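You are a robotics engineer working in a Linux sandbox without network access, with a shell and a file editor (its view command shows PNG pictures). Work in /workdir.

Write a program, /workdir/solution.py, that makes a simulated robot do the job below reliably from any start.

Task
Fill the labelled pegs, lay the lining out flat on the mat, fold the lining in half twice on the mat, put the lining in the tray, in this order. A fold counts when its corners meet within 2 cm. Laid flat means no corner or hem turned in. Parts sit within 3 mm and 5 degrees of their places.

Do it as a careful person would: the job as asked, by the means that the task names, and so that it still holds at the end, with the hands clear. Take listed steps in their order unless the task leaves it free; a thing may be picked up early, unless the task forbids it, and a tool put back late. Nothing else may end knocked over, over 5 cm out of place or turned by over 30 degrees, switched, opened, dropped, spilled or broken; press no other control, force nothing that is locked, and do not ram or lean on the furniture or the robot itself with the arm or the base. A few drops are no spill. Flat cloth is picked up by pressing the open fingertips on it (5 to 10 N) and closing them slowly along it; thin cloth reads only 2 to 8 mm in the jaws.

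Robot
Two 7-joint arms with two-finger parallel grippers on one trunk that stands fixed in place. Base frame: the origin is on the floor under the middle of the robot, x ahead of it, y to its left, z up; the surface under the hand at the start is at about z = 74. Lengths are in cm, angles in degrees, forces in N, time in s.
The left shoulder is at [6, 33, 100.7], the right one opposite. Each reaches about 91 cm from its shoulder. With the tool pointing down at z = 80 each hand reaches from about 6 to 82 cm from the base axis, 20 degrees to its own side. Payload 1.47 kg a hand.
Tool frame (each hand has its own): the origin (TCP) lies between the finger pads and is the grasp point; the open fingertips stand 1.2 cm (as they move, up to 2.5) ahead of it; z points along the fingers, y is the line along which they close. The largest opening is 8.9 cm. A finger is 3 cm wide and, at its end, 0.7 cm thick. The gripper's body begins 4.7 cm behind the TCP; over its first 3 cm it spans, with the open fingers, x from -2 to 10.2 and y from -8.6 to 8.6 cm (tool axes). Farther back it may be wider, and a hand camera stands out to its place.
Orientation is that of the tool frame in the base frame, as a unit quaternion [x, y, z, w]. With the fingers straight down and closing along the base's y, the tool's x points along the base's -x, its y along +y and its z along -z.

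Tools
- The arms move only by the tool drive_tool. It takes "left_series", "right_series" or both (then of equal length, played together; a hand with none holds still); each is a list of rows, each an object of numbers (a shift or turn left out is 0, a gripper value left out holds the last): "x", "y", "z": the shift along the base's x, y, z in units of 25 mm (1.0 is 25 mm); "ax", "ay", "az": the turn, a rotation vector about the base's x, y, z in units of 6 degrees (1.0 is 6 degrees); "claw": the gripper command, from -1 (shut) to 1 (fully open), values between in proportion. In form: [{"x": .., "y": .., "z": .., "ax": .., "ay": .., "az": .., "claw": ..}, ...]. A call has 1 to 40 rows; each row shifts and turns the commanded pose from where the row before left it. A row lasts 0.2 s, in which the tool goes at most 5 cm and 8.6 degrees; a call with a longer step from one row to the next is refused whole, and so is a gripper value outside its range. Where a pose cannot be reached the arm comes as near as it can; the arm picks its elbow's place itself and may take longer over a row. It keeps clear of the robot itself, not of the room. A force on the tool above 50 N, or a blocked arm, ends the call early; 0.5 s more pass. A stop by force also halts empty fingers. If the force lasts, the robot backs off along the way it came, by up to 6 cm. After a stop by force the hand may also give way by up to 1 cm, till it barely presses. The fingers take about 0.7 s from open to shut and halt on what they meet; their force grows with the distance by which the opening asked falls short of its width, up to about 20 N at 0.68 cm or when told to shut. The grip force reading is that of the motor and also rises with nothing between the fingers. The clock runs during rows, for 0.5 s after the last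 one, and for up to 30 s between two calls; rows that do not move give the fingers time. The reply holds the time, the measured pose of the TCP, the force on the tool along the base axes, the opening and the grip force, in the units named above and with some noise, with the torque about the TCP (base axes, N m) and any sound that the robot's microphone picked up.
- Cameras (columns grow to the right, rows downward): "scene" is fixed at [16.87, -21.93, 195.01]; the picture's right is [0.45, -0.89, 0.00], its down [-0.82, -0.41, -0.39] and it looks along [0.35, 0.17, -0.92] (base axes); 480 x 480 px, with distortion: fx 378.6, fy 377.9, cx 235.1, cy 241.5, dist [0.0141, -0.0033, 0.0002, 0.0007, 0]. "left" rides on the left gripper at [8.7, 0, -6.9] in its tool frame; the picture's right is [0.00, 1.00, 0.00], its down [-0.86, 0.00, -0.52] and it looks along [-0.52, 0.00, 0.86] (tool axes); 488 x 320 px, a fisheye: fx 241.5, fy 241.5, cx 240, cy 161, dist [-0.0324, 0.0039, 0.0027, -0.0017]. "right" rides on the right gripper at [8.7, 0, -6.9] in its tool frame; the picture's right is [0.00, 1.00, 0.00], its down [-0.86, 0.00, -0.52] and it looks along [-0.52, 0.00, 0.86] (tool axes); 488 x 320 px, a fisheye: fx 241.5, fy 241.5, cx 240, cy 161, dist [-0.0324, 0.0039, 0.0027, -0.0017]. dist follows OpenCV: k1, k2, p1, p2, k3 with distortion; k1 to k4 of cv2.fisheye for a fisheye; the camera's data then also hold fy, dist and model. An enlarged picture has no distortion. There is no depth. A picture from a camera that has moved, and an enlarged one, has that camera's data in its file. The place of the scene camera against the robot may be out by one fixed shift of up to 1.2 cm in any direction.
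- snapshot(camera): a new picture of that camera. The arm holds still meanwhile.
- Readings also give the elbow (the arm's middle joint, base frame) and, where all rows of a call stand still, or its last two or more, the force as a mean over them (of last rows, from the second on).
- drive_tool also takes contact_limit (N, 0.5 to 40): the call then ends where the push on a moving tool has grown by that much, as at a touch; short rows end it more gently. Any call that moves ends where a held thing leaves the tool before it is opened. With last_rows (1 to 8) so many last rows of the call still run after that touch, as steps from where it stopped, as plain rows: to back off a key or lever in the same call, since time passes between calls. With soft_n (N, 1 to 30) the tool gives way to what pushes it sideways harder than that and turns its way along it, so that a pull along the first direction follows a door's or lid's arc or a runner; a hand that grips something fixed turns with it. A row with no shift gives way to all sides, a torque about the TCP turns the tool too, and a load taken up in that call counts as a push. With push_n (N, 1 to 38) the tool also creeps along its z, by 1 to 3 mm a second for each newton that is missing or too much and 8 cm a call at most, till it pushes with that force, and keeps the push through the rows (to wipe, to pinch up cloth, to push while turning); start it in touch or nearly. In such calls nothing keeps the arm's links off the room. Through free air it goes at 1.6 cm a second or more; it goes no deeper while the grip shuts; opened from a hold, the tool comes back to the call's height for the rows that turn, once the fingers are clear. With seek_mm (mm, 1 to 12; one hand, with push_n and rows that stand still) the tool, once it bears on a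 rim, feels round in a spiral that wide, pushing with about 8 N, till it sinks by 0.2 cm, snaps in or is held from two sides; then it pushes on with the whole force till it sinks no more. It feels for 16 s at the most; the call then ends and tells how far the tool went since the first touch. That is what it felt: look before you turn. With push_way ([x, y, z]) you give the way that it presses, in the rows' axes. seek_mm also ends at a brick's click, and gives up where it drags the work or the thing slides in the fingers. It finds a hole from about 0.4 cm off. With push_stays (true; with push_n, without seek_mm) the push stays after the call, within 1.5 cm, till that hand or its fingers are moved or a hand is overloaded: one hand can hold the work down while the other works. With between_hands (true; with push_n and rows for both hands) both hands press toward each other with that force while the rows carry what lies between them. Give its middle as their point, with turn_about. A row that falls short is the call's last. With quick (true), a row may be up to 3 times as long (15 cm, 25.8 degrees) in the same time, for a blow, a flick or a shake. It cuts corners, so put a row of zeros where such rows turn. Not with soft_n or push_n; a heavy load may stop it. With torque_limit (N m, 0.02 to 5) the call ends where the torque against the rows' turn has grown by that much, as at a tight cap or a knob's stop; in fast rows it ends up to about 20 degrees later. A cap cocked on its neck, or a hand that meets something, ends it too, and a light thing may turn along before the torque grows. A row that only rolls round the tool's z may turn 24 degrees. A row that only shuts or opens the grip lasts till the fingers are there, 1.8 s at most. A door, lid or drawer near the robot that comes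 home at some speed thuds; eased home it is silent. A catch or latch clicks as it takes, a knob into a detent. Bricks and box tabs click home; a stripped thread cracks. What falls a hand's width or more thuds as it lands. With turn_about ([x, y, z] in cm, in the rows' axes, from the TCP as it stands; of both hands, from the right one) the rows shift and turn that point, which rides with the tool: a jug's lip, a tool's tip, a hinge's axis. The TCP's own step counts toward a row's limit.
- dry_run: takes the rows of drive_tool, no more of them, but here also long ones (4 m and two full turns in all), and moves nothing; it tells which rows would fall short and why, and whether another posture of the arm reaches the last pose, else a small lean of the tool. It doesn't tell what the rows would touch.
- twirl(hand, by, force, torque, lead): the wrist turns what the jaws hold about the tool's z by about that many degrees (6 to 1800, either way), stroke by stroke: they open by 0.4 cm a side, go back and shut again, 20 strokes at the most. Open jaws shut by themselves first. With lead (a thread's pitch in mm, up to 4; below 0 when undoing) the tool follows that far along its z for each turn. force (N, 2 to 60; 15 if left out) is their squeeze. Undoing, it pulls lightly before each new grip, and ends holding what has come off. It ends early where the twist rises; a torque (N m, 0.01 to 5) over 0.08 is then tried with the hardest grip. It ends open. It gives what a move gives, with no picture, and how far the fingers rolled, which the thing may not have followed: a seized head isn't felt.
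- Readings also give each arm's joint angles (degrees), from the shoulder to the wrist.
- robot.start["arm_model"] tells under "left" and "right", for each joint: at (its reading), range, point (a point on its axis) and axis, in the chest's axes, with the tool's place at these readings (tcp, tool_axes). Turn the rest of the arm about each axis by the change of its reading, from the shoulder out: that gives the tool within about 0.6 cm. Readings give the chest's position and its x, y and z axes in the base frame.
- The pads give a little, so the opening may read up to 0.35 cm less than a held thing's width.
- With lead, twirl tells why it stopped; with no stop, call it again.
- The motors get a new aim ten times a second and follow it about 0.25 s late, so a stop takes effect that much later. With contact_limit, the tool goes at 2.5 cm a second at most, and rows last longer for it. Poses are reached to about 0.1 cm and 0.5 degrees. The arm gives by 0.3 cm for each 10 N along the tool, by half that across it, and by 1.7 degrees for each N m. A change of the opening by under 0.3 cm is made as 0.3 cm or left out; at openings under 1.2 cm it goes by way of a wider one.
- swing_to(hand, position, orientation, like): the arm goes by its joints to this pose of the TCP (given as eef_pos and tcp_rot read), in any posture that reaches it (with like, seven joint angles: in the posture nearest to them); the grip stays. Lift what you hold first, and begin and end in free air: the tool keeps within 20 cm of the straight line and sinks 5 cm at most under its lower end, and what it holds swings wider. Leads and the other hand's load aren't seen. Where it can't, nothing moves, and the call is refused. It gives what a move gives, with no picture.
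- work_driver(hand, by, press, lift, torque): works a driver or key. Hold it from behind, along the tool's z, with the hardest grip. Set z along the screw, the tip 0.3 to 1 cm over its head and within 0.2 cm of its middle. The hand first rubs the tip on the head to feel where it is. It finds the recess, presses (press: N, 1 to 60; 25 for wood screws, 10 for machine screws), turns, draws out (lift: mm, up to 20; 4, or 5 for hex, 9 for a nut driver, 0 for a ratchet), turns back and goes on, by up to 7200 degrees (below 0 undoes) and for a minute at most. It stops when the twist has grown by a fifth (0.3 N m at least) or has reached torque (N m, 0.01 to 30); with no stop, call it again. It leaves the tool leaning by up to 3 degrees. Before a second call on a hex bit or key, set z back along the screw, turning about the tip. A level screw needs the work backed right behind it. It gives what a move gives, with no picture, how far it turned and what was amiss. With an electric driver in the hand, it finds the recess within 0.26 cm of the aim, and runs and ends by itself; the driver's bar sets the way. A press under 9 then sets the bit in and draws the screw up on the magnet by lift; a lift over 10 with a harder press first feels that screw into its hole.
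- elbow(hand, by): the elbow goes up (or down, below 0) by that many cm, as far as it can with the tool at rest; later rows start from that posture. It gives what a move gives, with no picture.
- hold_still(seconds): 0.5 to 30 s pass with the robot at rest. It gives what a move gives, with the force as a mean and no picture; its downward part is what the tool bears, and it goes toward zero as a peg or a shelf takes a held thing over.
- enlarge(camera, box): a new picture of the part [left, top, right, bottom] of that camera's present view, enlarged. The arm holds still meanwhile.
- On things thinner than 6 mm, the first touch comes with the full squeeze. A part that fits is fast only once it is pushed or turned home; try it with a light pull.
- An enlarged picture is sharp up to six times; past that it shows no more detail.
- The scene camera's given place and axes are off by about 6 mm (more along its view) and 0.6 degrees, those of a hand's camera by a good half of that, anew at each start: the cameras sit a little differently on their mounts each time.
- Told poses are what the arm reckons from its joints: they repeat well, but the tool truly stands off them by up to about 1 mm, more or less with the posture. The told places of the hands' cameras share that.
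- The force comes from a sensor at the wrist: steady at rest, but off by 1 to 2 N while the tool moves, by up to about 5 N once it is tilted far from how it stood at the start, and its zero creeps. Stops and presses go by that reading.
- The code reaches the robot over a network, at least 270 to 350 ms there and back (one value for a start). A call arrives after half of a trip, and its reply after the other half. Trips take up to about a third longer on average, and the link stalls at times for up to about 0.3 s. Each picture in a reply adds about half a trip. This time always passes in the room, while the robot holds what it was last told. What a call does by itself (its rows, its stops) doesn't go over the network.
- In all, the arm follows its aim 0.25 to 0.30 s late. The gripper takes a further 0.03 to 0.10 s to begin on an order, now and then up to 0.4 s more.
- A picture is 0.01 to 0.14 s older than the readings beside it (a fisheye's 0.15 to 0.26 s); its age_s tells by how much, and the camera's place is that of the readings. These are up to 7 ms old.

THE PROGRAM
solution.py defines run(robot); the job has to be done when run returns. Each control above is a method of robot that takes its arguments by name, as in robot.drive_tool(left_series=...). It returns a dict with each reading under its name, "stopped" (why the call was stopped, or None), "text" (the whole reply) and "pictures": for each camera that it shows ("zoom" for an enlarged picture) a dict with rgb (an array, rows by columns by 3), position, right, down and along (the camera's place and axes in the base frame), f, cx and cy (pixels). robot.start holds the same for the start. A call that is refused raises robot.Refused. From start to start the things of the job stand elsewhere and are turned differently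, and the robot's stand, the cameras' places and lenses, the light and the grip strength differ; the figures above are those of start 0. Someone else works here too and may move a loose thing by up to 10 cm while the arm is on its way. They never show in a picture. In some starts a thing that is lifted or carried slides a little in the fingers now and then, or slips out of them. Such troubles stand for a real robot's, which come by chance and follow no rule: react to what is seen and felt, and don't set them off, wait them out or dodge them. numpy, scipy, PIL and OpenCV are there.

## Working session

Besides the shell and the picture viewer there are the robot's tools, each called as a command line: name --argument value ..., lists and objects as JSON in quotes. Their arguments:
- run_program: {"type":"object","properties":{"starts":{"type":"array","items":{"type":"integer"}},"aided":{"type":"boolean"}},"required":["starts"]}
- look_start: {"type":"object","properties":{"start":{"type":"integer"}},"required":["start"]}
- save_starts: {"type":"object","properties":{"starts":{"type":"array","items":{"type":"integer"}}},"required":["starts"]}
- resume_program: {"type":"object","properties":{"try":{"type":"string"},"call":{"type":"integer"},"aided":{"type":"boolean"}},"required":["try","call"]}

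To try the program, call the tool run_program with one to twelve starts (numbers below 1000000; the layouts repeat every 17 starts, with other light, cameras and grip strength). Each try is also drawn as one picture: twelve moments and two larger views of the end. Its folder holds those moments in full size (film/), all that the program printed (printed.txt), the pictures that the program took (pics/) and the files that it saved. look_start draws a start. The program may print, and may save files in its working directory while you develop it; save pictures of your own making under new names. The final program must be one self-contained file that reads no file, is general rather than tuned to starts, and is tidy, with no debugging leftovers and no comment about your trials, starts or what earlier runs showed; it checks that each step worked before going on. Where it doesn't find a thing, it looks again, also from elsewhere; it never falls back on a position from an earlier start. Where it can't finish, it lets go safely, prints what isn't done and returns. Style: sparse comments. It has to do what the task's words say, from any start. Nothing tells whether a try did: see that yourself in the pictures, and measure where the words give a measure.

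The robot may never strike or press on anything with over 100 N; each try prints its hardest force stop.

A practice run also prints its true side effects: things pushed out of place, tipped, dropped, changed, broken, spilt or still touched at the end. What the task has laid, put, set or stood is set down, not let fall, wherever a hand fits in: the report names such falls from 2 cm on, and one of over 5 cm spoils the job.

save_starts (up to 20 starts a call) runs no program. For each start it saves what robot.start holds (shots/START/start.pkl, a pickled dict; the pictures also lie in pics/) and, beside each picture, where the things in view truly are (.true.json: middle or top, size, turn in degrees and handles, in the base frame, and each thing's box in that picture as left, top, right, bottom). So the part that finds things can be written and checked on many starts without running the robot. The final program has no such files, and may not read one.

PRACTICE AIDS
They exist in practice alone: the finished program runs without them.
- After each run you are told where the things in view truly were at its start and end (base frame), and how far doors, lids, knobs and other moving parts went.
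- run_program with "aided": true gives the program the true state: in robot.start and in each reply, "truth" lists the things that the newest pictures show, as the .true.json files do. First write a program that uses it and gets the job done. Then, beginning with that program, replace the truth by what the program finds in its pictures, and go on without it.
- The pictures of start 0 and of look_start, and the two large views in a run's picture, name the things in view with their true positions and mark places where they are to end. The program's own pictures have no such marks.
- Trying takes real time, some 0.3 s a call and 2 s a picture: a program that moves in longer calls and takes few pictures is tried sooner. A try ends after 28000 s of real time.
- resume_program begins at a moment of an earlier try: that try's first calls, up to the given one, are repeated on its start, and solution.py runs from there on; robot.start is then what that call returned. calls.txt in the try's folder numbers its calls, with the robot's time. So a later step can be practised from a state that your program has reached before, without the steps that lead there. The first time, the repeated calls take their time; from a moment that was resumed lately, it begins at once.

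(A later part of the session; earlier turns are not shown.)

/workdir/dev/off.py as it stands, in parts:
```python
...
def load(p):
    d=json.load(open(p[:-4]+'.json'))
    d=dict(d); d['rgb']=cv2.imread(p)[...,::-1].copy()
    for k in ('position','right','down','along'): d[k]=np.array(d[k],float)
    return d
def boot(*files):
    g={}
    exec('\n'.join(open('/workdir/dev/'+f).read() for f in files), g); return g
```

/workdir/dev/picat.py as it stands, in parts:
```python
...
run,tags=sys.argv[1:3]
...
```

```bash
cd /workdir/dev; cat p3_partsee.py p4_pegs.py
```

```text
# ---------------------------------------------------------------- seeing the parts, the pegs and the board

DECK, PEG_TOP, PEG_RING = TABLE + 2.8, TABLE + 5.0, 1.3
FAR_LIMIT = 58.5
PARTS = {"black": dict(name="roll of webbing", radius=2.8, height=2.5, core=0.875),
         "teal": dict(name="roll of binding", radius=2.6, height=2.0, core=0.875),
         "red": dict(name="spool of thread", radius=1.7, height=5.0, core=1.7)}


class Plan:
    """A picture redrawn as seen from straight above, on one level, with its colours sorted."""

    def __init__(self, picture, middle, half, z, cell=0.1, light=135):
        self.picture, self.z, self.cell = picture, z, cell
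        ticks = np.arange(-half, half + cell / 2, cell)
        self.grid = np.stack(np.meshgrid(middle[0] + ticks, middle[1] + ticks, indexing="ij"), -1)
        image = self.sample(self.grid)
        hue, sat, val = hsv_of(image)
        self.masks = dict(white=image.min(-1) > light,
                          red=((hue > 330) | (hue < 10)) & (sat > 0.42) & (val > 0.15),
                          teal=(hue > 170) & (hue < 205) & (sat > 0.42),
                          black=(sat < 0.3) & (val > 0.02) & (val < 0.4),
                          green=(hue > 120) & (hue < 175) & (sat > 0.18),
                          blue=(hue > 208) & (hue < 250) & (sat > 0.28),
                          wood=(hue > 12) & (hue < 42) & (sat > 0.18) & (sat < 0.56) & (val > 0.36))
        self.near = self.grid[..., 0] < FAR_LIMIT

    def sample(self, points):
        spots = project(self.picture, np.dstack([points, np.full(points.shape[:2], self.z)])).astype(np.float32)
        return cv2.remap(self.picture["image"], spots[..., 0], spots[..., 1], cv2.INTER_LINEAR)

    def share(self, colour, inner, outer):
        """For each place, how much of a ring round it has this colour."""
        ticks = np.arange(-round(outer / self.cell), round(outer / self.cell) + 1) * self.cell
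        radius = np.hypot(*np.meshgrid(ticks, ticks))
        ring = ((radius >= inner) & (radius <= outer)).astype(np.float32)
        return cv2.filter2D(self.masks[colour].astype(np.float32), -1, ring / ring.sum(),
                            borderType=cv2.BORDER_CONSTANT)

    def best(self, score, least):
        score = score * self.near
        return self.grid[np.unravel_index(score.argmax(), score.shape)] if score.max() > least else None

    def circle(self, middle, radius):
        """The middle of the bright circle's outer edge, found from a guess."""
        ways = heading(np.arange(0, 360, 6)).T
        for span in (0.4, 0.25):
            radii = radius + np.linspace(-span, span, 41)
            light = self.sample(middle + ways[:, None] * radii[None, :, None]).min(-1)
            fall = -ndimage.gaussian_filter1d(light, 2.5, axis=1, order=1)
            clear = fall.max(1) > 0.5 * np.percentile(fall.max(1), 75)
            edge = (middle + ways * radii[fall.argmax(1), None])[clear]
            if len(edge) < 12:
                break
            fit = optimize.least_squares(lambda c: np.linalg.norm(edge - c[:2], axis=1) - c[2], [*middle, radius],
                                         loss="cauchy", f_scale=0.03).x
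            middle, radius = fit[:2], fit[2]
        return middle

    def blobs(self, colour, least):
        """The points of each patch of this colour that covers so many square cm, the largest first."""
        mask = ndimage.binary_opening(self.masks[colour] & self.near, iterations=max(1, round(0.3 / self.cell)))
        labels, _ = ndimage.label(mask)
        counts = np.bincount(labels[mask], minlength=2)
        return [self.grid[labels == k] for k in np.argsort(-counts) if counts[k] * self.cell ** 2 > least]


def box_round(points):
    """Middle, direction of the long side, and the two sides of the smallest box round these points."""
    middle, sides, angle = cv2.minAreaRect(points.astype(np.float32))
    return np.array(middle), angle + (90.0 if sides[0] < sides[1] else 0.0), max(sides), min(sides)


def find_top(picture, colour, near, half, top, light=135):
    """The middle of an upright part's top face, which is taken to be at this height."""
    plan = Plan(picture, near, half + 3, top, light=light)
    score = 1 - plan.share("white", 0, 0.3)
    if colour == "red":
        score *= plan.share("white", 0.75, 1.45) * (1 - plan.share("white", 2.1, 2.7))
    else:
        score *= np.minimum(plan.share("white", 0.55, 0.85) * 1.6, 1) * plan.share(colour, 1.2, 2.1)
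    middle = plan.best(score, 0.7 if colour == "red" else 0.4)
    return None if middle is None else plan.circle(middle, PARTS[colour]["core"])


def find_part(picture, colour, near, half, floor):
    """A part's place and, for a spool on its side, the direction of its axis."""
    middle = find_top(picture, colour, near, half, floor + PARTS[colour]["height"])
    if middle is not None:
        return dict(xy=middle, axis=None)
    thread = Plan(picture, near, half + 3, floor + 2.1).blobs("red", 8) if colour == "red" else []
    return dict(xy=thread[0].mean(0), axis=box_round(thread[0])[1]) if thread else None


def find_peg(picture, colour, near, half):
    """The foot of the empty peg on the disc of this colour."""
    plan = Plan(picture, near, half + 2.5, DECK)
    score = plan.share(colour, 0.5, 1.0) * plan.share("blue", 1.5, 2.3) ** 2
    middle = plan.best(score, 0.25)
    return None if middle is None else plan.circle(middle, PEG_RING)


def under(picture):
    return on_level(picture, np.array([243.0, 110.0]), TABLE)[:2]


class Tray:
    """The tray and its empty pegs in one picture. Its own x runs from its middle towards the pegs."""

    def __init__(self, picture):
        patches = Plan(picture, under(picture), 32, DECK, 0.2).blobs("blue", 400)
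        if not patches:
            raise Failed("the tray is not in view")
        self.middle, yaw, long, short = box_round(patches[0])
        if abs(long - 30) > 2.5 or abs(short - 25) > 2.5:
            raise Failed("the tray is not wholly in view")
        self.yaw = wrap(yaw, 180)
        self.axes = np.array([heading(self.yaw), heading(self.yaw + 90)])
        self.well = self.place(-3.8, 0)
        self.pegs = {}
        for colour, size in PARTS.items():
            xy = find_top(picture, colour, self.place(11.3, 0), 10, DECK + size["height"])
            if xy is None or min(length(xy - self.place(11.3, y)) for y in (-8.25, 0, 8.25)) > 0.9:
                self.pegs[colour] = find_peg(picture, colour, self.place(11.3, 0), 10)

    def place(self, x, y):
        return self.middle + np.array([x, y]) @ self.axes

    def level(self, points):
        """The height of what lies under these points."""
        x, y = np.moveaxis((points - self.middle) @ self.axes.T, -1, 0)
        return np.where((abs(x) < 15.2) & (abs(y) < 12.7) & ((abs(x + 3.8) > 10.4) | (abs(y) > 11.8)), DECK, TABLE + 0.6)


# ---------------------------------------------------------------- filling the pegs

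REST = {"left": pose([39, 28], 100, 10, [-16, 0]), "right": pose([46, -38], 102, -12, [-16, 0])}
PART_VIEWS = [("left", REST["left"]), ("right", pose([44, -10], 102, 0, [-16, 0])), ("right", REST["right"]),
              ("left", pose([52, 38], 104, 15, [-8, 0]))]
TRAY_VIEWS = [REST["right"], pose([50, -28], 106, -5, [-16, 0]), pose([48, -48], 106, -25, [-14, 5])]
SIGHT = 9.5
PEG_YAW = -40.0


def look_from(arms, hand, view):
    arms.go({hand: view, OTHER[hand]: REST[OTHER[hand]]}, widths={hand: FULL_OPEN})
    return arms.snap(hand)


def find_tray(arms):
    for view in TRAY_VIEWS:
        try:
            return Tray(look_from(arms, "right", view))
        except Failed:
            continue
    raise Failed("the tray is not in view")


def locate(arms, colour):
    """The part of this colour, and the others that the same picture shows."""
    for hand, view in PART_VIEWS:
        picture = look_from(arms, hand, view)
        parts = {each: find_part(picture, each, under(picture), 24, TABLE + 0.6) for each in PARTS}
        if parts[colour]:
            return parts.pop(colour), {each: part for each, part in parts.items() if part}
    raise Failed(f"the {PARTS[colour]['name']} is not in view")


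def grasps(arms, hand, colour, part, others, tray):
    """The poses in which this hand can take the part with its fingers clear of the tray, the best first."""
    xy, size = part["xy"], PARTS[colour]
    floor = float(tray.level(xy))
    if part["axis"] is None:
        z = floor + max(2.6, size["height"] - 1.6)
        poses = [pose(xy, z, middle_yaw(hand, xy) + turn) for turn in range(-165, 166, 5)]
    else:
        poses = [pose(xy, floor + 2.4, yaw, 15 * heading(yaw)) for yaw in yaw_choices(hand, xy, part["axis"])]
    prints = np.array([(x, side * (size["radius"] + y)) for x in (-1.5, 0, 1.5) for y in (0.5, 1.3, 2.1)
                       for side in (-1, 1)])

    def is_clear(p):
        return tray.level(xy + prints @ [heading(p[3]), heading(p[3] + 90)]).max() < max(p[2] - 2.3, floor + 0.1)

    def cost(p):
        camera, jaws = xy - 10 * heading(p[3]), (size["radius"] + 4) * heading(p[3] + 90)
        room = min([gap_to_line(other["xy"], xy - jaws, xy + jaws) - 4.5 for other in others.values()] + [1.5])
        return -room + 0.2 * max(0, 20 - length(camera - SHOULDER[hand][:2])) + abs(p[3] - arms.at(hand)[3]) / 200

    return sorted((p for p in poses if reaches(hand, p) and is_clear(p)), key=cost)


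def set_down(arms, hand, z):
    arms.move(hand, np.r_[arms.at(hand)[:2], z, arms.at(hand)[3:]], step=0.4, contact_limit=3)


def holds(arms, hand, colour):
    return abs(arms.width(hand) - 2 * PARTS[colour]["radius"]) < 0.7


def carry(arms, hand, colour, *poses):
    if arms.move(hand, *poses, step=3)["stopped"] or not holds(arms, hand, colour):
        raise Failed(f"the {PARTS[colour]['name']} slipped out")


def take(arms, hand, colour, grasp, rise):
    """Go down over the part with the jaws a little wider than it, grip it and lift it."""
    arms.move(hand, raised(grasp, 3.5))
    if arms.move(hand, grasp, step=0.5, contact_limit=4)["stopped"]:
        arms.lift([hand], 0.5)
    if arms.at(hand)[2] > grasp[2] + 1.3:
        raise Failed("something is under the fingers")
    arms.grip({hand: 2 * PARTS[colour]["radius"] - 1.2}, 4)
    arms.grip({hand: 0})
    carry(arms, hand, colour, raised(grasp, rise))


def slide_clear(arms, xy, tray):
    """Draw a part away from the tray's walls with the fingertips on top of it."""
    way = unit(tray.well - xy) * (1 if max(abs(tray.axes @ (xy - tray.middle)) - [15, 12.5]) < 0 else -1)
    arms.go({"right": pose(xy, TABLE + 10, PEG_YAW), "left": REST["left"]}, widths={"right": 0})
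    set_down(arms, "right", TABLE + 3.5)
    arms.play({"right": [{"x": way[0] / 4, "y": way[1] / 4}] * 8}, push_n=2)
    arms.lift(["right"], 8)


def stand_on_mat(arms, colour, tray):
    """Bring the part to a free spot that the right hand reaches, stand it there and return that spot."""
    part, others = locate(arms, colour)
    size = PARTS[colour]
    spot = np.array([41.0, max(-6.0, tray.middle[1] + 27)])
    hand = "left" if part["xy"][1] > spot[1] - 10 else "right"
    for _ in range(4):
        choices = grasps(arms, hand, colour, part, others, tray)
        if not choices and length(part["xy"] - tray.middle) < 24:
            slide_clear(arms, part["xy"], tray)
        for grasp in choices[::max(1, len(choices) // 6)][:3]:
            arms.go({hand: raised(grasp, 9), OTHER[hand]: REST[OTHER[hand]]}, widths={hand: 2 * size["radius"] + 2.6})
            if arms.is_at(hand, raised(grasp, 9)):
                break
        else:
            raise Failed(f"the {size['name']} is out of reach")
        before, part = part, find_part(arms.snap(hand), colour, part["xy"], 11, float(tray.level(part["xy"])))
        if part is None:
            raise Failed(f"the {size['name']} has gone")
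        lying = part["axis"] is not None
        if length(part["xy"] - before["xy"]) < 1.5 and lying == (before["axis"] is not None):
            break
    grasp[:2] = part["xy"]
    log('part', colour, part, grasp)
    standing = [other["xy"] for each, other in others.items() if each == "red" and other["axis"] is None]
    take(arms, hand, colour, grasp, 6.5 if any(gap_to_line(xy, part["xy"], spot) < 9 for xy in standing) else 4.2)
    rep(arms, 'taken', [hand])
    z = arms.at(hand)[2]
    if lying:
        yaw = middle_yaw(hand, spot) + 90 * SIDE[hand]
        carry(arms, hand, colour, pose(spot, z, yaw, 15 * heading(yaw)), pose(spot, TABLE + 5, yaw, -75 * heading(yaw)))
    else:
        yaw = min(yaw_choices(hand, spot, grasp[3], 30, 160), key=lambda y: abs(y - grasp[3]))
        carry(arms, hand, colour, pose(spot, z, yaw), pose(spot, grasp[2] + 1, yaw))
    rep(arms, 'carried', [hand]); log(arms.at(hand), arms.reading[hand + '_joint angles'])
    set_down(arms, hand, TABLE + 1.8)
    rep(arms, 'set', [hand])
    arms.grip({hand: 2 * size["radius"] + 2.6}, 2)
    arms.lift([hand], 9)
    if lying:
        arms.move(hand, pose(spot, 92, yaw))
    return spot


def sight(arms, xy, z, find):
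    """Bring the right hand straight over what `find` shows; the same view each time cancels the camera's errors."""
    for _ in range(3):
        arms.go({"right": pose(xy, z + SIGHT, PEG_YAW), "left": REST["left"]})
        picture = arms.snap("right")
        before, xy = xy, find(picture, xy)
        if xy is None:
            break
        if length(xy - before) < 1.2:
            return xy, picture
    raise Failed("it is not where it was seen")


def put_on_peg(arms, colour, spot, tray):
    size = PARTS[colour]
    top = TABLE + size["height"]
    if tray.pegs[colour] is None:
        raise Failed(f"the peg for the {size['name']} is hidden")
    xy, _ = sight(arms, spot, top, lambda picture, near: find_top(picture, colour, near, 11, top))
    grasp = pose(xy, max(TABLE + 2.6, top - 1), PEG_YAW)
    arms.grip({"right": 2 * size["radius"] + 2.6})
    take(arms, "right", colour, grasp, 4.2)
    rep(arms, 'regrip', ['right'])
    carry(arms, "right", colour, pose(tray.place(0, 0), grasp[2] + 4.2, PEG_YAW),
          pose(tray.pegs[colour] + 5 * unit(tray.middle - tray.pegs[colour]), DECK + SIGHT, PEG_YAW))
    peg, picture = sight(arms, tray.pegs[colour], DECK, lambda picture, near: find_peg(picture, colour, near, 11))
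    here, across = arms.at("right"), heading(PEG_YAW + 90)
    held = find_top(picture, colour, here[:2], 0.5, here[2] + top - grasp[2], 80) if colour != "red" else None
    if held is not None:
        arms.squint = (held - here[:2]) @ across
    log('squint', held is not None, round(arms.squint * 10, 1))
    seat = pose(peg - arms.squint * across, grasp[2] + DECK - TABLE, PEG_YAW)
    carry(arms, "right", colour, raised(seat, PEG_TOP - DECK + 1.2))
    set_down(arms, "right", seat[2] - 1)
    log('over seat', round(arms.at('right')[2] - seat[2], 2), arms.force('right'))
    for options in (dict(push_n=8), dict(push_n=6, seek_mm=5)):
        if arms.at("right")[2] > seat[2] + (1.4 if "seek_mm" in options else 0.2):
            arms.play({"right": [{}] * 8}, **options)
            log(options, 'over seat', round(arms.at('right')[2] - seat[2], 2), arms.force('right'))
    if arms.at("right")[2] > seat[2] + 1.4:
        carry(arms, "right", colour, raised(arms.at("right"), 1.5), pose(tray.middle, seat[2] + 3, PEG_YAW),
              pose(spot, grasp[2] + 4.2, PEG_YAW))
        raise Failed(f"the {size['name']} does not go on its peg")
    arms.grip({"right": 2 * size["radius"] + 1.6}, 2)
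    arms.lift(["right"], 7)


def let_go(arms):
    """Set down whatever the hands hold, open them and raise them."""
    for hand in HANDS:
        if arms.reading[hand + "_finger_force"] > 5 and arms.width(hand) > 1.5:
            set_down(arms, hand, TABLE + 1.8)
        arms.grip({hand: min(FULL_OPEN, arms.width(hand) + 2.5)})
        arms.lift([hand], max(0.0, 88 - arms.at(hand)[2]))


def fill_pegs(arms):
    tries = dict.fromkeys(PARTS, 10)
    while True:
        tray = find_tray(arms)
        colour = next((colour for colour in tray.pegs if tries[colour]), None)
        if colour is None:
            break
        tries[colour] -= 1
        try:
            put_on_peg(arms, colour, stand_on_mat(arms, colour, tray), tray)
        except Failed as trouble:
            log('TROUBLE', trouble)
            let_go(arms)
    if tray.pegs:
        raise Failed("not on the pegs: " + ", ".join(PARTS[colour]["name"] for colour in tray.pegs))
    return tray
```

```bash
cd /workdir/dev; cat off.py picat.py steps.py cornerstat.py build.sh var.sh mont2.py; ls ../runs | tail -30
```

```text
import json, glob, sys, os, numpy as np, cv2
np.set_printoptions(precision=2, suppress=True, linewidth=170)
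def load(p):
    d=json.load(open(p[:-4]+'.json'))
    d=dict(d); d['rgb']=cv2.imread(p)[...,::-1].copy()
    for k in ('position','right','down','along'): d[k]=np.array(d[k],float)
    return d
def boot(*files):
    g={}
    exec('\n'.join(open('/workdir/dev/'+f).read() for f in files), g); return g
import sys,glob,json,re
# picat.py run tag[,tag] start... : the picture that each log line with such a tag follows (tag+ : the next picture)
run,tags=sys.argv[1:3]
for s in sys.argv[3:]:
    d=f'/workdir/runs/{run}_start{s}'
    files=[p for p in sorted(glob.glob(d+'/pics/*.png'), key=lambda p:int(p.split('/')[-1].split('_')[0])) if not p.split('/')[-1].startswith('000_')]
    calls=[float(l.split()[1]) for l in open(d+'/calls.txt') if re.search('snapshot|enlarge',l)]
    pics=list(zip(calls[::-1],files[::-1]))[::-1]
    nxt={t.rstrip('+'):t.endswith('+') for t in tags.split(',')}
    for m in re.finditer(r'^\[?('+'|'.join(nxt)+r')\]? t ?([0-9.]+)',open(d+'/log.txt').read(),re.M):
        t=float(m.group(2)); c=[p for tt,p in pics if tt>t+0.6][:1] if nxt[m[1]] else [p for tt,p in pics if tt<=t+0.6][-1:]
        if c: print(c[0])
import sys,re
# steps.py run start... : one line per look
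for s in sys.argv[2:]:
    t=open(f'/workdir/runs/{sys.argv[1]}_start{s}/log.txt').read()
    t=t[t.find('CLOTH'):] if 'CLOTH' in t else t
    print('==',s)
    for blk in t.split('[LOOK]')[1:]:
        L=blk.split('\n'); tm=L[0].split()[0]; op=L[0].split()[-1]
        m=re.search(r"share (\S+) lack (\[.*?\]) skew (\S+) hem (\S+) (spread)? ?(\[.*\])",blk)
        st=re.search(r'STEP (\S+)',blk); tr=re.findall(r'(?:TROUBLE|FAILED) (.*)',blk)
        gaps=re.findall(r'gap (\d+\.\d)\n',blk); ex=[x[:60] for x in re.findall(r'!! \S+ (.*)',blk) if 'blocked' in x or 'force' in x or 'left the' in x]
        d=f"{m[1][:4]} {re.sub(' +',' ',m[2])} k{m[3]} h{m[4]} "+re.sub(r"[\[\]',]|/0\.\d+","",m[6]) if m and float(m[1])>0.66 else (m[1][:4] if m else '')
        print(tm[1:-2],op,d,'>',st[1] if st else 'FLAT',*gaps,*[x.replace('the lining ','') for x in tr],*ex)
    for l in re.findall(r'^(?:FLAT|FOLD1|FOLD2|TURNED|TRAY) .*',t,re.M): print('  ',l[:l.find('[[')])
import sys,re,glob,numpy as np
np.set_printoptions(precision=1,suppress=True,linewidth=200)
for f in sorted(sum([glob.glob(f'runs/{r}_start*/log.txt') for r in sys.argv[1:]],[])):
    for blk in open(f).read().split('[LOOK]')[1:]:
        L=blk.split('\n'); m=re.search(r'(\[\[.*\]\]) (\S+)',L[0]); s=re.search(r"share (\S+) lack (\[.*?\]).*(\['.*'\])",blk)
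        if not m or not s or float(m[2])<0.94: continue
        k=np.array(eval(m[1])); c=k[:,:2].mean(0); a=np.degrees(np.arctan2(*(k[:,:2]-c).T[::-1])); k=k[np.argsort((a+180)%360)]
        sides=np.linalg.norm(k[:,:2]-np.roll(k[:,:2],-1,0),axis=1)-[32.3,39.5,32.3,39.5]
        print(f.split('start')[1][:2],L[0].split()[0],m[2],s[1],'d',sides,'z',k[:,2]-74,re.sub(r"[\[\]',]","",s[3]))
#!/bin/bash
cd /workdir/dev; cat p1_core.py p2_clothsee.py p3_partsee.py p4_pegs.py p5_spread.py p6_fold.py dbg.py "$@" > ../solution.py; python3 -m py_compile ../solution.py
#!/bin/bash
cd /workdir/dev; python3 - "$1" "$2" <<'P'
import sys
open('_v.py','w').write(open(sys.argv[1]).read().replace('VARIANT', sys.argv[2]))
P
./build.sh _v.py
import sys,cv2,numpy as np
out,cols,W=sys.argv[1],int(sys.argv[2]),int(sys.argv[3]); H=int(W*0.72)
ims=[]
for f in sys.argv[4:]:
    im=cv2.imread(f)
    if im.shape[:2]==(320,488): im=im[:250,70:418]
    k=min(W/im.shape[1],H/im.shape[0]); im=cv2.resize(im,None,fx=k,fy=k,interpolation=cv2.INTER_AREA)
    c=np.zeros((H,W,3),np.uint8); c[:im.shape[0],:im.shape[1]]=im[:H,:W]
    cv2.putText(c,f.split('start')[-1].split('/')[0]+':'+f.split('/')[-1][:-4],(2,12),0,0.4,(255,255,255),1); ims.append(c)
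while len(ims)%cols: ims.append(ims[0]*0)
cv2.imwrite(out,np.vstack([np.hstack(ims[i:i+cols]) for i in range(0,len(ims),cols)]))
051_start4
052_start4
053_start4
054_start4
055_start4
056_start4
057_start4
058_start4
059_start4
060_start4
061_start4
062_start34
062_start35
062_start36
062_start37
062_start38
062_start39
062_start41
062_start42
062_start43
062_start44
062_start46
062_start50
063_start50
064_start36
065_start36
066_start36
067_start36
068_start36
069_start36
```

```bash
cd /workdir; cat > dev/t5.py <<'E'
import sys; sys.path.insert(0,'dev')
from off import *
import subprocess
g=boot('p1_core.py','p2_clothsee.py','p3_partsee.py','p4_pegs.py','p5_spread.py','p6_fold.py')
g['log']=lambda *a: None
n=0
for s in (34,35,36,37,38,39,41,42,43,44,46,50):
    files=subprocess.run(['python3','dev/picat.py','062','LOOK',str(s)],capture_output=True,text=True).stdout.split()
    out=[]
    for f in files:
        p=load(f); p['image']=g['balanced'](p['rgb'])[0]
        o=g['Outline'](p); sh=g['Sheet'](o)
        out.append(f"{sh.share:.2f}{'F' if sh.full else ''}{'A' if sh.across else ''}:{''.join('+' if x else '-' for x in sh.plain)}:{g['remedy'](sh,['comb'])}")
    print(s,*out)
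E
python3 dev/t5.py
```

```text
34 0.25:---+:open 0.25:----:open 0.78A:--++:stretch 0.77A:---+:stretch 0.42A:----:open 0.45A:----:open 0.26A:----:open 0.25:--+-:open 0.31:----:open 0.35A:----:open 0.32A:----:open 0.80A:--+-:stretch 0.42A:+---:open 0.46A:----:open 0.41A:-+--:open 0.46A:+---:open 0.28A:----:open 0.44A:--+-:open 0.43A:----:open 0.39A:----:open 0.38A:----:open 0.50:----:open
35 0.29:---+:open 0.63A:++--:align 0.78A:++++:stretch 0.66A:++--:stretch 0.21:----:open 0.23:----:open 0.22:----:open 0.22:----:open 0.23:----:open 0.22:----:open 0.23:----:open 0.23:----:open 0.37A:--+-:open 0.32:----:open 0.31:----:open 0.26:----:open 0.33A:-+--:open 0.35A:+---:open 0.45:+---:open 0.29A:----:open 0.29A:----:open 0.30A:----:open
36 0.30:-+--:open 0.74:++-+:turn 0.85A:+---:stretch 0.79A:+--+:stretch 0.95A:+-++:stretch 0.98A:+-++:stretch 0.98A:++++:stretch 0.99FA:++++:turn
37 0.30:-++-:open 0.81A:---+:stretch 0.78A:+--+:stretch 0.90A:++-+:stretch 0.96A:++++:stretch 0.97FA:++++:turn
38 0.29:-+--:open 0.80A:++--:stretch 0.78A:+--+:stretch 0.49A:--+-:open 0.38A:-+--:open 0.81A:+-++:stretch 0.80A:+--+:stretch 0.74A:-+++:stretch 0.88A:-+++:stretch 0.84A:-+++:stretch 0.75A:++-+:stretch 0.98A:+-++:stretch 1.00FA:++++:turn
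39 0.28:-+--:open 0.98A:-+++:stretch 0.84A:++-+:stretch 0.89A:+-+-:stretch 1.00FA:++++:turn
41 0.28:----:open 0.51A:--+-:open 0.70A:+-+-:stretch 0.82A:--++:stretch 0.75A:++-+:stretch 0.80A:+-++:stretch 0.66A:---+:stretch 0.41A:----:open 0.81A:+-++:stretch 0.81A:+---:stretch 0.75A:+--+:stretch 0.85A:+-+-:stretch 0.95FA:++++:turn 0.94A:+-++:stretch 0.97FA:++++:turn 0.45A:----:open 0.41A:----:open 0.69A:--+-:align 0.86A:---+:stretch 0.94A:--++:stretch 0.98FA:-+++:0 0.97FA:--++:0
42 0.28:----:open 0.71A:----:stretch 0.83A:++++:stretch 0.81A:++-+:stretch 0.85A:+---:stretch 0.91A:++-+:stretch 0.91A:++-+:stretch 0.80A:-++-:stretch 0.82A:++++:stretch 0.80A:++++:stretch 0.98FA:++++:turn
43 0.32:----:open 0.58A:----:align 0.80A:++-+:stretch 0.82:-+--:turn 0.43A:----:open 0.32A:----:open 0.31:----:open 0.55A:--+-:open 0.60:----:align 0.63A:+---:stretch 0.50A:--++:open 0.49A:----:open 0.46A:----:open 0.86A:+---:stretch 0.81A:+---:stretch 0.89A:+---:stretch 0.98FA:+-+-:1 0.98A:+++-:stretch 0.98A:+++-:stretch 0.79A:+---:stretch 0.95A:+-+-:stretch 1.00FA:+++-:3
44 0.23:----:open 0.82A:+--+:stretch 0.51A:----:open 0.88A:-+--:stretch 0.81A:++-+:stretch 0.86A:+--+:stretch 0.97FA:++-+:2 0.97FA:++-+:2 0.71A:--++:stretch 0.48A:----:open 0.35A:----:open 0.33A:----:open 0.39A:----:open 0.29:----:open 0.58:----:align 0.52A:---+:open 0.51A:----:open 0.72A:-+-+:stretch 0.78A:+--+:stretch 0.86A:++++:stretch 0.95A:++++:stretch 0.95A:++++:stretch
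46 0.23:----:open 0.34:----:open 0.80A:-+--:stretch 0.80A:++-+:stretch 0.95A:+-++:stretch 0.99FA:++++:turn
50 0.25:----:open 0.87A:++--:stretch 0.83A:++-+:stretch 0.86A:+---:stretch 0.96FA:++-+:2 0.96FA:++-+:2 0.50A:----:open 0.80A:-++-:stretch 0.79A:---+:stretch 0.94A:++++:stretch 0.97A:++++:stretch 0.98A:++++:stretch
```

```bash
cd /workdir; cat > dev/mock.py <<'E'
"""A kinematic stand-in for the robot with drawn pictures, to catch slips in the code."""
import sys, pickle, traceback, copy; sys.path.insert(0,'/workdir/dev')
from off import *
from scipy.spatial.transform import Rotation as R
class Mock:
    class Refused(Exception): pass
    def __init__(s, g, poly):
        s.g=g; s.poly=np.array(poly,float); s.t=0
        s.cam=load('/workdir/start0/pics/000_left.png')
        s.P={h:g['REST'][h][:3].copy() for h in g['HANDS']}; s.R={h:g['axes_of'](g['REST'][h]) for h in g['HANDS']}
        s.yaw={h:g['REST'][h][3] for h in g['HANDS']}; s.w={h:8.9 for h in g['HANDS']}
        s.start=s.read()
    def read(s):
        o=dict(time_s=round(s.t,1),stopped=None,text='')
        for h in s.P:
            o[h+'_eef_pos']=s.P[h].tolist(); o[h+'_tcp_rot']=R.from_matrix(s.R[h]).as_quat().tolist()
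            o[h+'_grip_width']=max(s.w[h],0.3); o[h+'_finger_force']=0; o[h+'_wrist_force']=[0,0,0]; o[h+'_elbow']=[0,0,130]
            j=(s.yaw[h]-s.g['middle_yaw'](h,s.P[h]))*s.g['SIDE'][h]
            if abs(j)>176: print('   J7',h,round(j),s.P[h],round(s.yaw[h]))
            o[h+'_joint angles']=[0]*6+[j]
        return o
    def drive_tool(s,left_series=None,right_series=None,**k):
        assert not(left_series and right_series) or len(left_series)==len(right_series)
        for h,rows in (('left',left_series),('right',right_series)):
            for r in rows or []:
                d=np.array([r.get(c,0) for c in 'xyz'])*2.5; a=np.array([r.get('a'+c,0) for c in 'xyz'])*6
                assert np.linalg.norm(d)<=5 and np.linalg.norm(a)<=8.6,(d,a)
                s.P[h]=s.P[h]+d; s.R[h]=R.from_rotvec(a,degrees=True).as_matrix()@s.R[h]; s.yaw[h]+=a[2]
                if 'claw' in r: assert abs(r['claw'])<=1; s.w[h]=(r['claw']+1)*4.45
        s.t+=0.2*len(left_series or right_series)+0.8
        return s.read()
    def elbow(s,**k): return s.read()
    def snapshot(s,camera):
        p=dict(s.cam); A=s.R[camera]
        p['position']=s.P[camera]+A@[8.7,0,-6.9]; p['right']=A@[0,1,0]; p['down']=A@[-.857,0,-.515]; p['along']=A@[-.515,0,.857]
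        px=np.stack(np.meshgrid(np.arange(488),np.arange(320)),-1).astype(float)
        xy=s.g['on_level'](p,px,74.2)[...,:2]
        from matplotlib.path import Path
        rgb=np.zeros((320,488,3),np.uint8); rgb[:]=(72,105,91); rgb[xy[...,1]>44]=(200,190,180)
        rgb[(abs(xy-[41.5,-42])<[15,12.5]).all(-1)]=(60,80,160)
        rgb[s.inside(xy)]=(220,190,40); p['rgb']=rgb
        return dict(s.read(),pictures={camera:p})
    def inside(s,xy):
        m=np.zeros((1500,2000),np.uint8); cv2.fillPoly(m,[np.round((s.poly+[20,100])[:,::-1]*10).astype(np.int32)],1)
        i=np.clip(np.round((xy+[20,100])*10),0,[1499,1999]).astype(int); return m[i[...,0],i[...,1]]>0
    def enlarge(s,camera,box):
        o=s.snapshot(camera); o['pictures']={'zoom':o['pictures'][camera]}; return o
E
sed -i '/matplotlib/d' dev/mock.py
cat > dev/t6.py <<'E'
import sys; sys.path.insert(0,'/workdir/dev')
from mock import *
g=boot('p1_core.py','p2_clothsee.py','p3_partsee.py','p4_pegs.py','p5_spread.py','p6_fold.py')
g.update(log=lambda *a: print('    ',*a) if '-v' in sys.argv else None, rep=lambda *a:None, truth=lambda *a:None, short=lambda c:'')
SQ=g['SQUARE']; home=np.array([40,-5.5])
def rect(c,a,b,ang=0): return c+(SQ*[a/2,b/2])@[g['heading'](ang),g['heading'](ang+90)]
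def test(name,poly,f):
    m=Mock(g,poly); a=g['Arms'](m)
    try: f(a); print(name,'ok',round(m.t))
    except g['Failed'] as e: print(name,'Failed:',e,round(m.t))
    except Exception: print(name,'CRASH'); traceback.print_exc()
def sh(a): return g['Sheet'](g['survey'](a,home))
flat=rect(home,32.4,39.6)
test('flat',flat,lambda a:g['lay_flat'](a,home))
for n in ('comb','stretch','wipe'): test(n,flat,lambda a:g[n](a,home,sh(a)))
for k in range(4): test(f'brush{k}',flat,lambda a:g['brush'](a,sh(a),np.int64(k)))
test('turn',flat,lambda a:g['turn'](a,home,sh(a),-90))
test('turn2',rect(home,39.6,32.4),lambda a:g['turn'](a,home,sh(a),-90))
test('comb2',rect(home,39.6,32.4),lambda a:g['comb'](a,home,sh(a)))
for ang in (-40,30): test(f'align{ang}',rect(home,30,36,ang),lambda a:(lambda s:g['turn'](a,home,s,-s.slant))(sh(a)))
test('fetch',rect(np.array([38,-30]),16,20),lambda a:g['fetch'](a,home,g['survey'](a,home)))
test('open',rect(home,20,34),lambda a:g['open_out'](a,home,g['survey'](a,home),[]))
test('fold1',flat,lambda a:g['fold_first'](a,home))
test('edge',flat,lambda a:print(g['find_edge'](a,home)))
test('fold2',rect(np.array([45,46+2.6-19.8]),16.2,39.6),lambda a:g['fold_second'](a,home,46))
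test('tray',rect(np.array([45,46+2.6-9.9]),16.2,19.8),lambda a:g['put_in_tray'](a,46))
E
python3 dev/t6.py
```

```text
flat ok 21
comb ok 34
stretch ok 12
wipe ok 23
brush0 ok 18
brush1 ok 21
brush2 ok 21
brush3 ok 17
turn ok 21
turn2 ok 23
comb2 ok 36
align-40 ok 18
align30 ok 17
fetch ok 24
open ok 63
fold1 ok 31
45.89999999999989
edge ok 16
fold2 ok 49
tray Failed: the corners of the folded lining do not meet 91
```

```bash
cd /workdir; python3 dev/steps.py 062 34 44 43 | cut -c1-150; python3 dev/mont2.py tmp/m.png 6 260 $(python3 dev/picat.py 062 LOOK 34)
```

```text
== 34
340 0.24 0.25 > open is not in the fingers
365 0.24 0.24 > open 39.4 26.4
467 0.75 0.77 [1.9 5.4 3.1 2. ] k2.6 h1.4 -1.1/78 -12.5/16 +0.3/90 +0.1/89 > comb is not in the fingers stopped in row 2 (left hand): the held thing l
499 0.74 0.76 [3.8 6.3 3.3 1.7] k2.5 h1.1 -1.0/81 -1.2/72 +0.2/96 +0.0/90 > open 45.4 no long hem lies bare
577 0.44 0.41 > open 39.4 32.5
679 0.44 0.44 > open 30.9 no long hem lies bare
769 0.27 0.25 > open is not in the fingers stopped in row 23 (left hand): the held thing left the tool;
803 0.24 0.23 > open is out of reach
853 0.3 0.30 > open 38.3 no long hem lies bare
928 0.37 0.34 > open 45.5 no long hem lies bare
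1007 0.33 0.31 > open 44.5 26.4
1112 0.77 0.79 [1.8 2.7 3.3 1.8] k3.5 h2.5 -1.7/62 -0.9/125 +0.1/91 -0.5/80 > open 36.6 no corner of is in reach
1188 0.44 0.41 > open 38.4 no long hem lies bare
1275 0.48 0.46 > open 34.1 no long hem lies bare
1347 0.43 0.40 > open 38.0 no long hem lies bare
1426 0.49 0.45 > open 35.0 39.5 no long hem lies bare
1543 0.3 0.28 > open 33.9 no long hem lies bare
1625 0.42 0.43 > open 35.2 no long hem lies bare
1700 0.41 0.42 > open 36.8 no long hem lies bare
1781 0.41 0.38 > open 34.5 no long hem lies bare
1858 0.4 0.37 > open 39.0 no long hem lies bare
1946 0.52 0.50 > open 40.2 no long hem lies bare does not lie flat
== 44
216 0.24 0.23 > open 35.5 26.3
316 0.79 0.82 [2.5 4. 2.8 0. ] k1.0 h2.8 +0.5/88 -1.3/105 -0.0/152 +0.1/92 > open 43.8 no long hem lies bare
397 0.53 0.50 > open 42.0 33.5
504 0.87 0.87 [4.2 0.2 1.4 0. ] k-2.2 h0.3 -1.1/89 +0.3/89 -1.0/93 -0.7/81 > comb
548 0.8 0.80 [6.3 0. 4.8 0.4] k0.3 h1.0 +0.2/93 +0.5/83 -1.9/82 +0.1/88 > stretch
565 0.89 0.86 [5.6 0. 0. 0.8] k-3.5 h0.3 +0.2/93 -2.7/54 -1.7/86 -0.3/79 > stretch
582 1.0 0.97 [0. 0.1 0.1 0.5] k0.1 h0.2 +0.3/89 +0.3/87 -1.6/88 +0.0/88 > 2
612 1.0 0.97 [-0.1 0.5 0.2 0.5] k0.3 h0.2 +0.3/88 +0.3/87 -1.7/87 +0.1/87 > open 41.2 26.4
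724 0.67 0.70 [5.8 8.6 2.8 0. ] k-3.7 h2.7 -1.3/74 -1.0/101 +0.2/91 -0.7/77 > open 44.9 no long hem lies bare
808 0.5 0.48 > open 31.5 no long hem lies bare
886 0.37 0.34 > open 29.0 no long hem lies bare
963 0.36 0.33 > open 44.6 31.5
1066 0.42 0.39 > open is out of reach
1115 0.28 0.28 > open 36.4 no long hem lies bare
1200 0.6 0.58 > open 40.8 no long hem lies bare
1294 0.54 0.52 > open is not in the fingers stopped in row 2 (left hand): the held thing left the tool; 
1330 0.53 0.51 > open 41.7 31.8
1430 0.74 0.72 [ 7.2 1.4 6.2 -0.1] k0.2 h0.9 -3.2/57 -0.4/100 -0.2/103 +0.4/82 > comb
1480 0.77 0.77 [5.7 0.7 7.5 0. ] k-0.2 h1.8 +0.1/94 -0.3/87 -0.2/106 +0.2/90 > stretch
1497 0.84 0.85 [0.3 0. 6.1 0.5] k4.9 h1.7 -0.6/79 +0.3/88 -0.8/80 +0.1/92 > stretch
1516 0.96 0.95 [0.8 0.3 0.6 0. ] k0.3 h1.7 +0.4/87 +0.3/90 -0.4/103 +0.1/89 > 2
1551 0.95 0.95 [0.4 0.6 3.2 0. ] k-0.4 h1.7 +0.4/87 +0.3/91 +0.5/93 +0.2/90 > stretch does not lie flat
== 43
260 0.3 0.31 > open 37.8 no long hem lies bare
336 0.61 0.57 > open 43.8 26.4
439 0.79 0.78 [5.6 2.4 5.3 0. ] k-1.3 h2.1 +0.0/92 +0.1/89 -1.9/59 +0.1/91 > open 45.8 29.8
544 0.83 0.81 [-2.2 9.7 -2.5 7.7] k1.4 h2.2 -0.5/75 +0.1/88 -0.3/102 -0.8/99 > open 35.4 no long hem lies bare
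628 0.44 0.42 > open 28.2 is not in the fingers stopped in row 2 (left hand): the held thing left the tool; 
723 0.33 0.33 > open is not in the fingers
781 0.31 0.31 > open 44.6 29.7
884 0.56 0.53 > open 28.4 34.2
986 0.61 0.59 > open 41.9 is not in the fingers stopped in row 2 (left hand): the held thing left the tool; 
1084 0.64 0.63 > open 45.6 is not in the fingers
1184 0.52 0.50 > open 43.6 no long hem lies bare
1256 0.5 0.48 > open 43.3 no long hem lies bare
1350 0.49 0.45 > open 44.2 29.5
1451 0.86 0.86 [2.6 0. 5. 1.1] k3.4 h0.4 +0.4/97 -1.4/102 -1.5/68 +0.7/89 > comb
1499 0.82 0.80 [4.5 0. 5.2 0.3] k-0.1 h0.8 +0.0/93 -0.7/115 -2.8/52 -0.8/92 > stretch
1515 0.9 0.88 [0. 0.1 5.4 1. ] k4.3 h0.3 +0.2/87 -0.8/112 -1.4/67 +0.7/93 > stretch
1531 0.99 0.97 [0. 0.2 0.1 0.4] k-0.6 h0.2 +0.2/90 -0.8/108 +0.2/89 -1.5/87 > 1
1561 1.0 0.98 [0.2 0.4 0. 0.2] k-0.1 h0.3 +0.2/89 +0.4/96 +0.1/89 -1.6/85 > 3
1585 1.0 0.99 [0.3 0.3 0. 0.2] k-0.1 h0.4 +0.2/90 +0.4/97 +0.1/90 -0.8/87 > comb
1634 0.81 0.79 [ 5.9 -0.2 6.1 0.5] k0.3 h0.4 +0.1/91 -1.3/96 -0.8/83 -0.9/90 > stretch
1654 0.99 0.96 [0.9 0.3 0. 0.3] k-0.2 h0.6 +0.2/91 -0.5/100 +0.3/89 -1.4/89 > 1
1687 1.0 0.97 [0.8 0.3 0. 0.3] k0.0 h0.2 +0.2/91 +0.5/93 +0.4/88 -1.5/89 > 3 does not lie flat
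```

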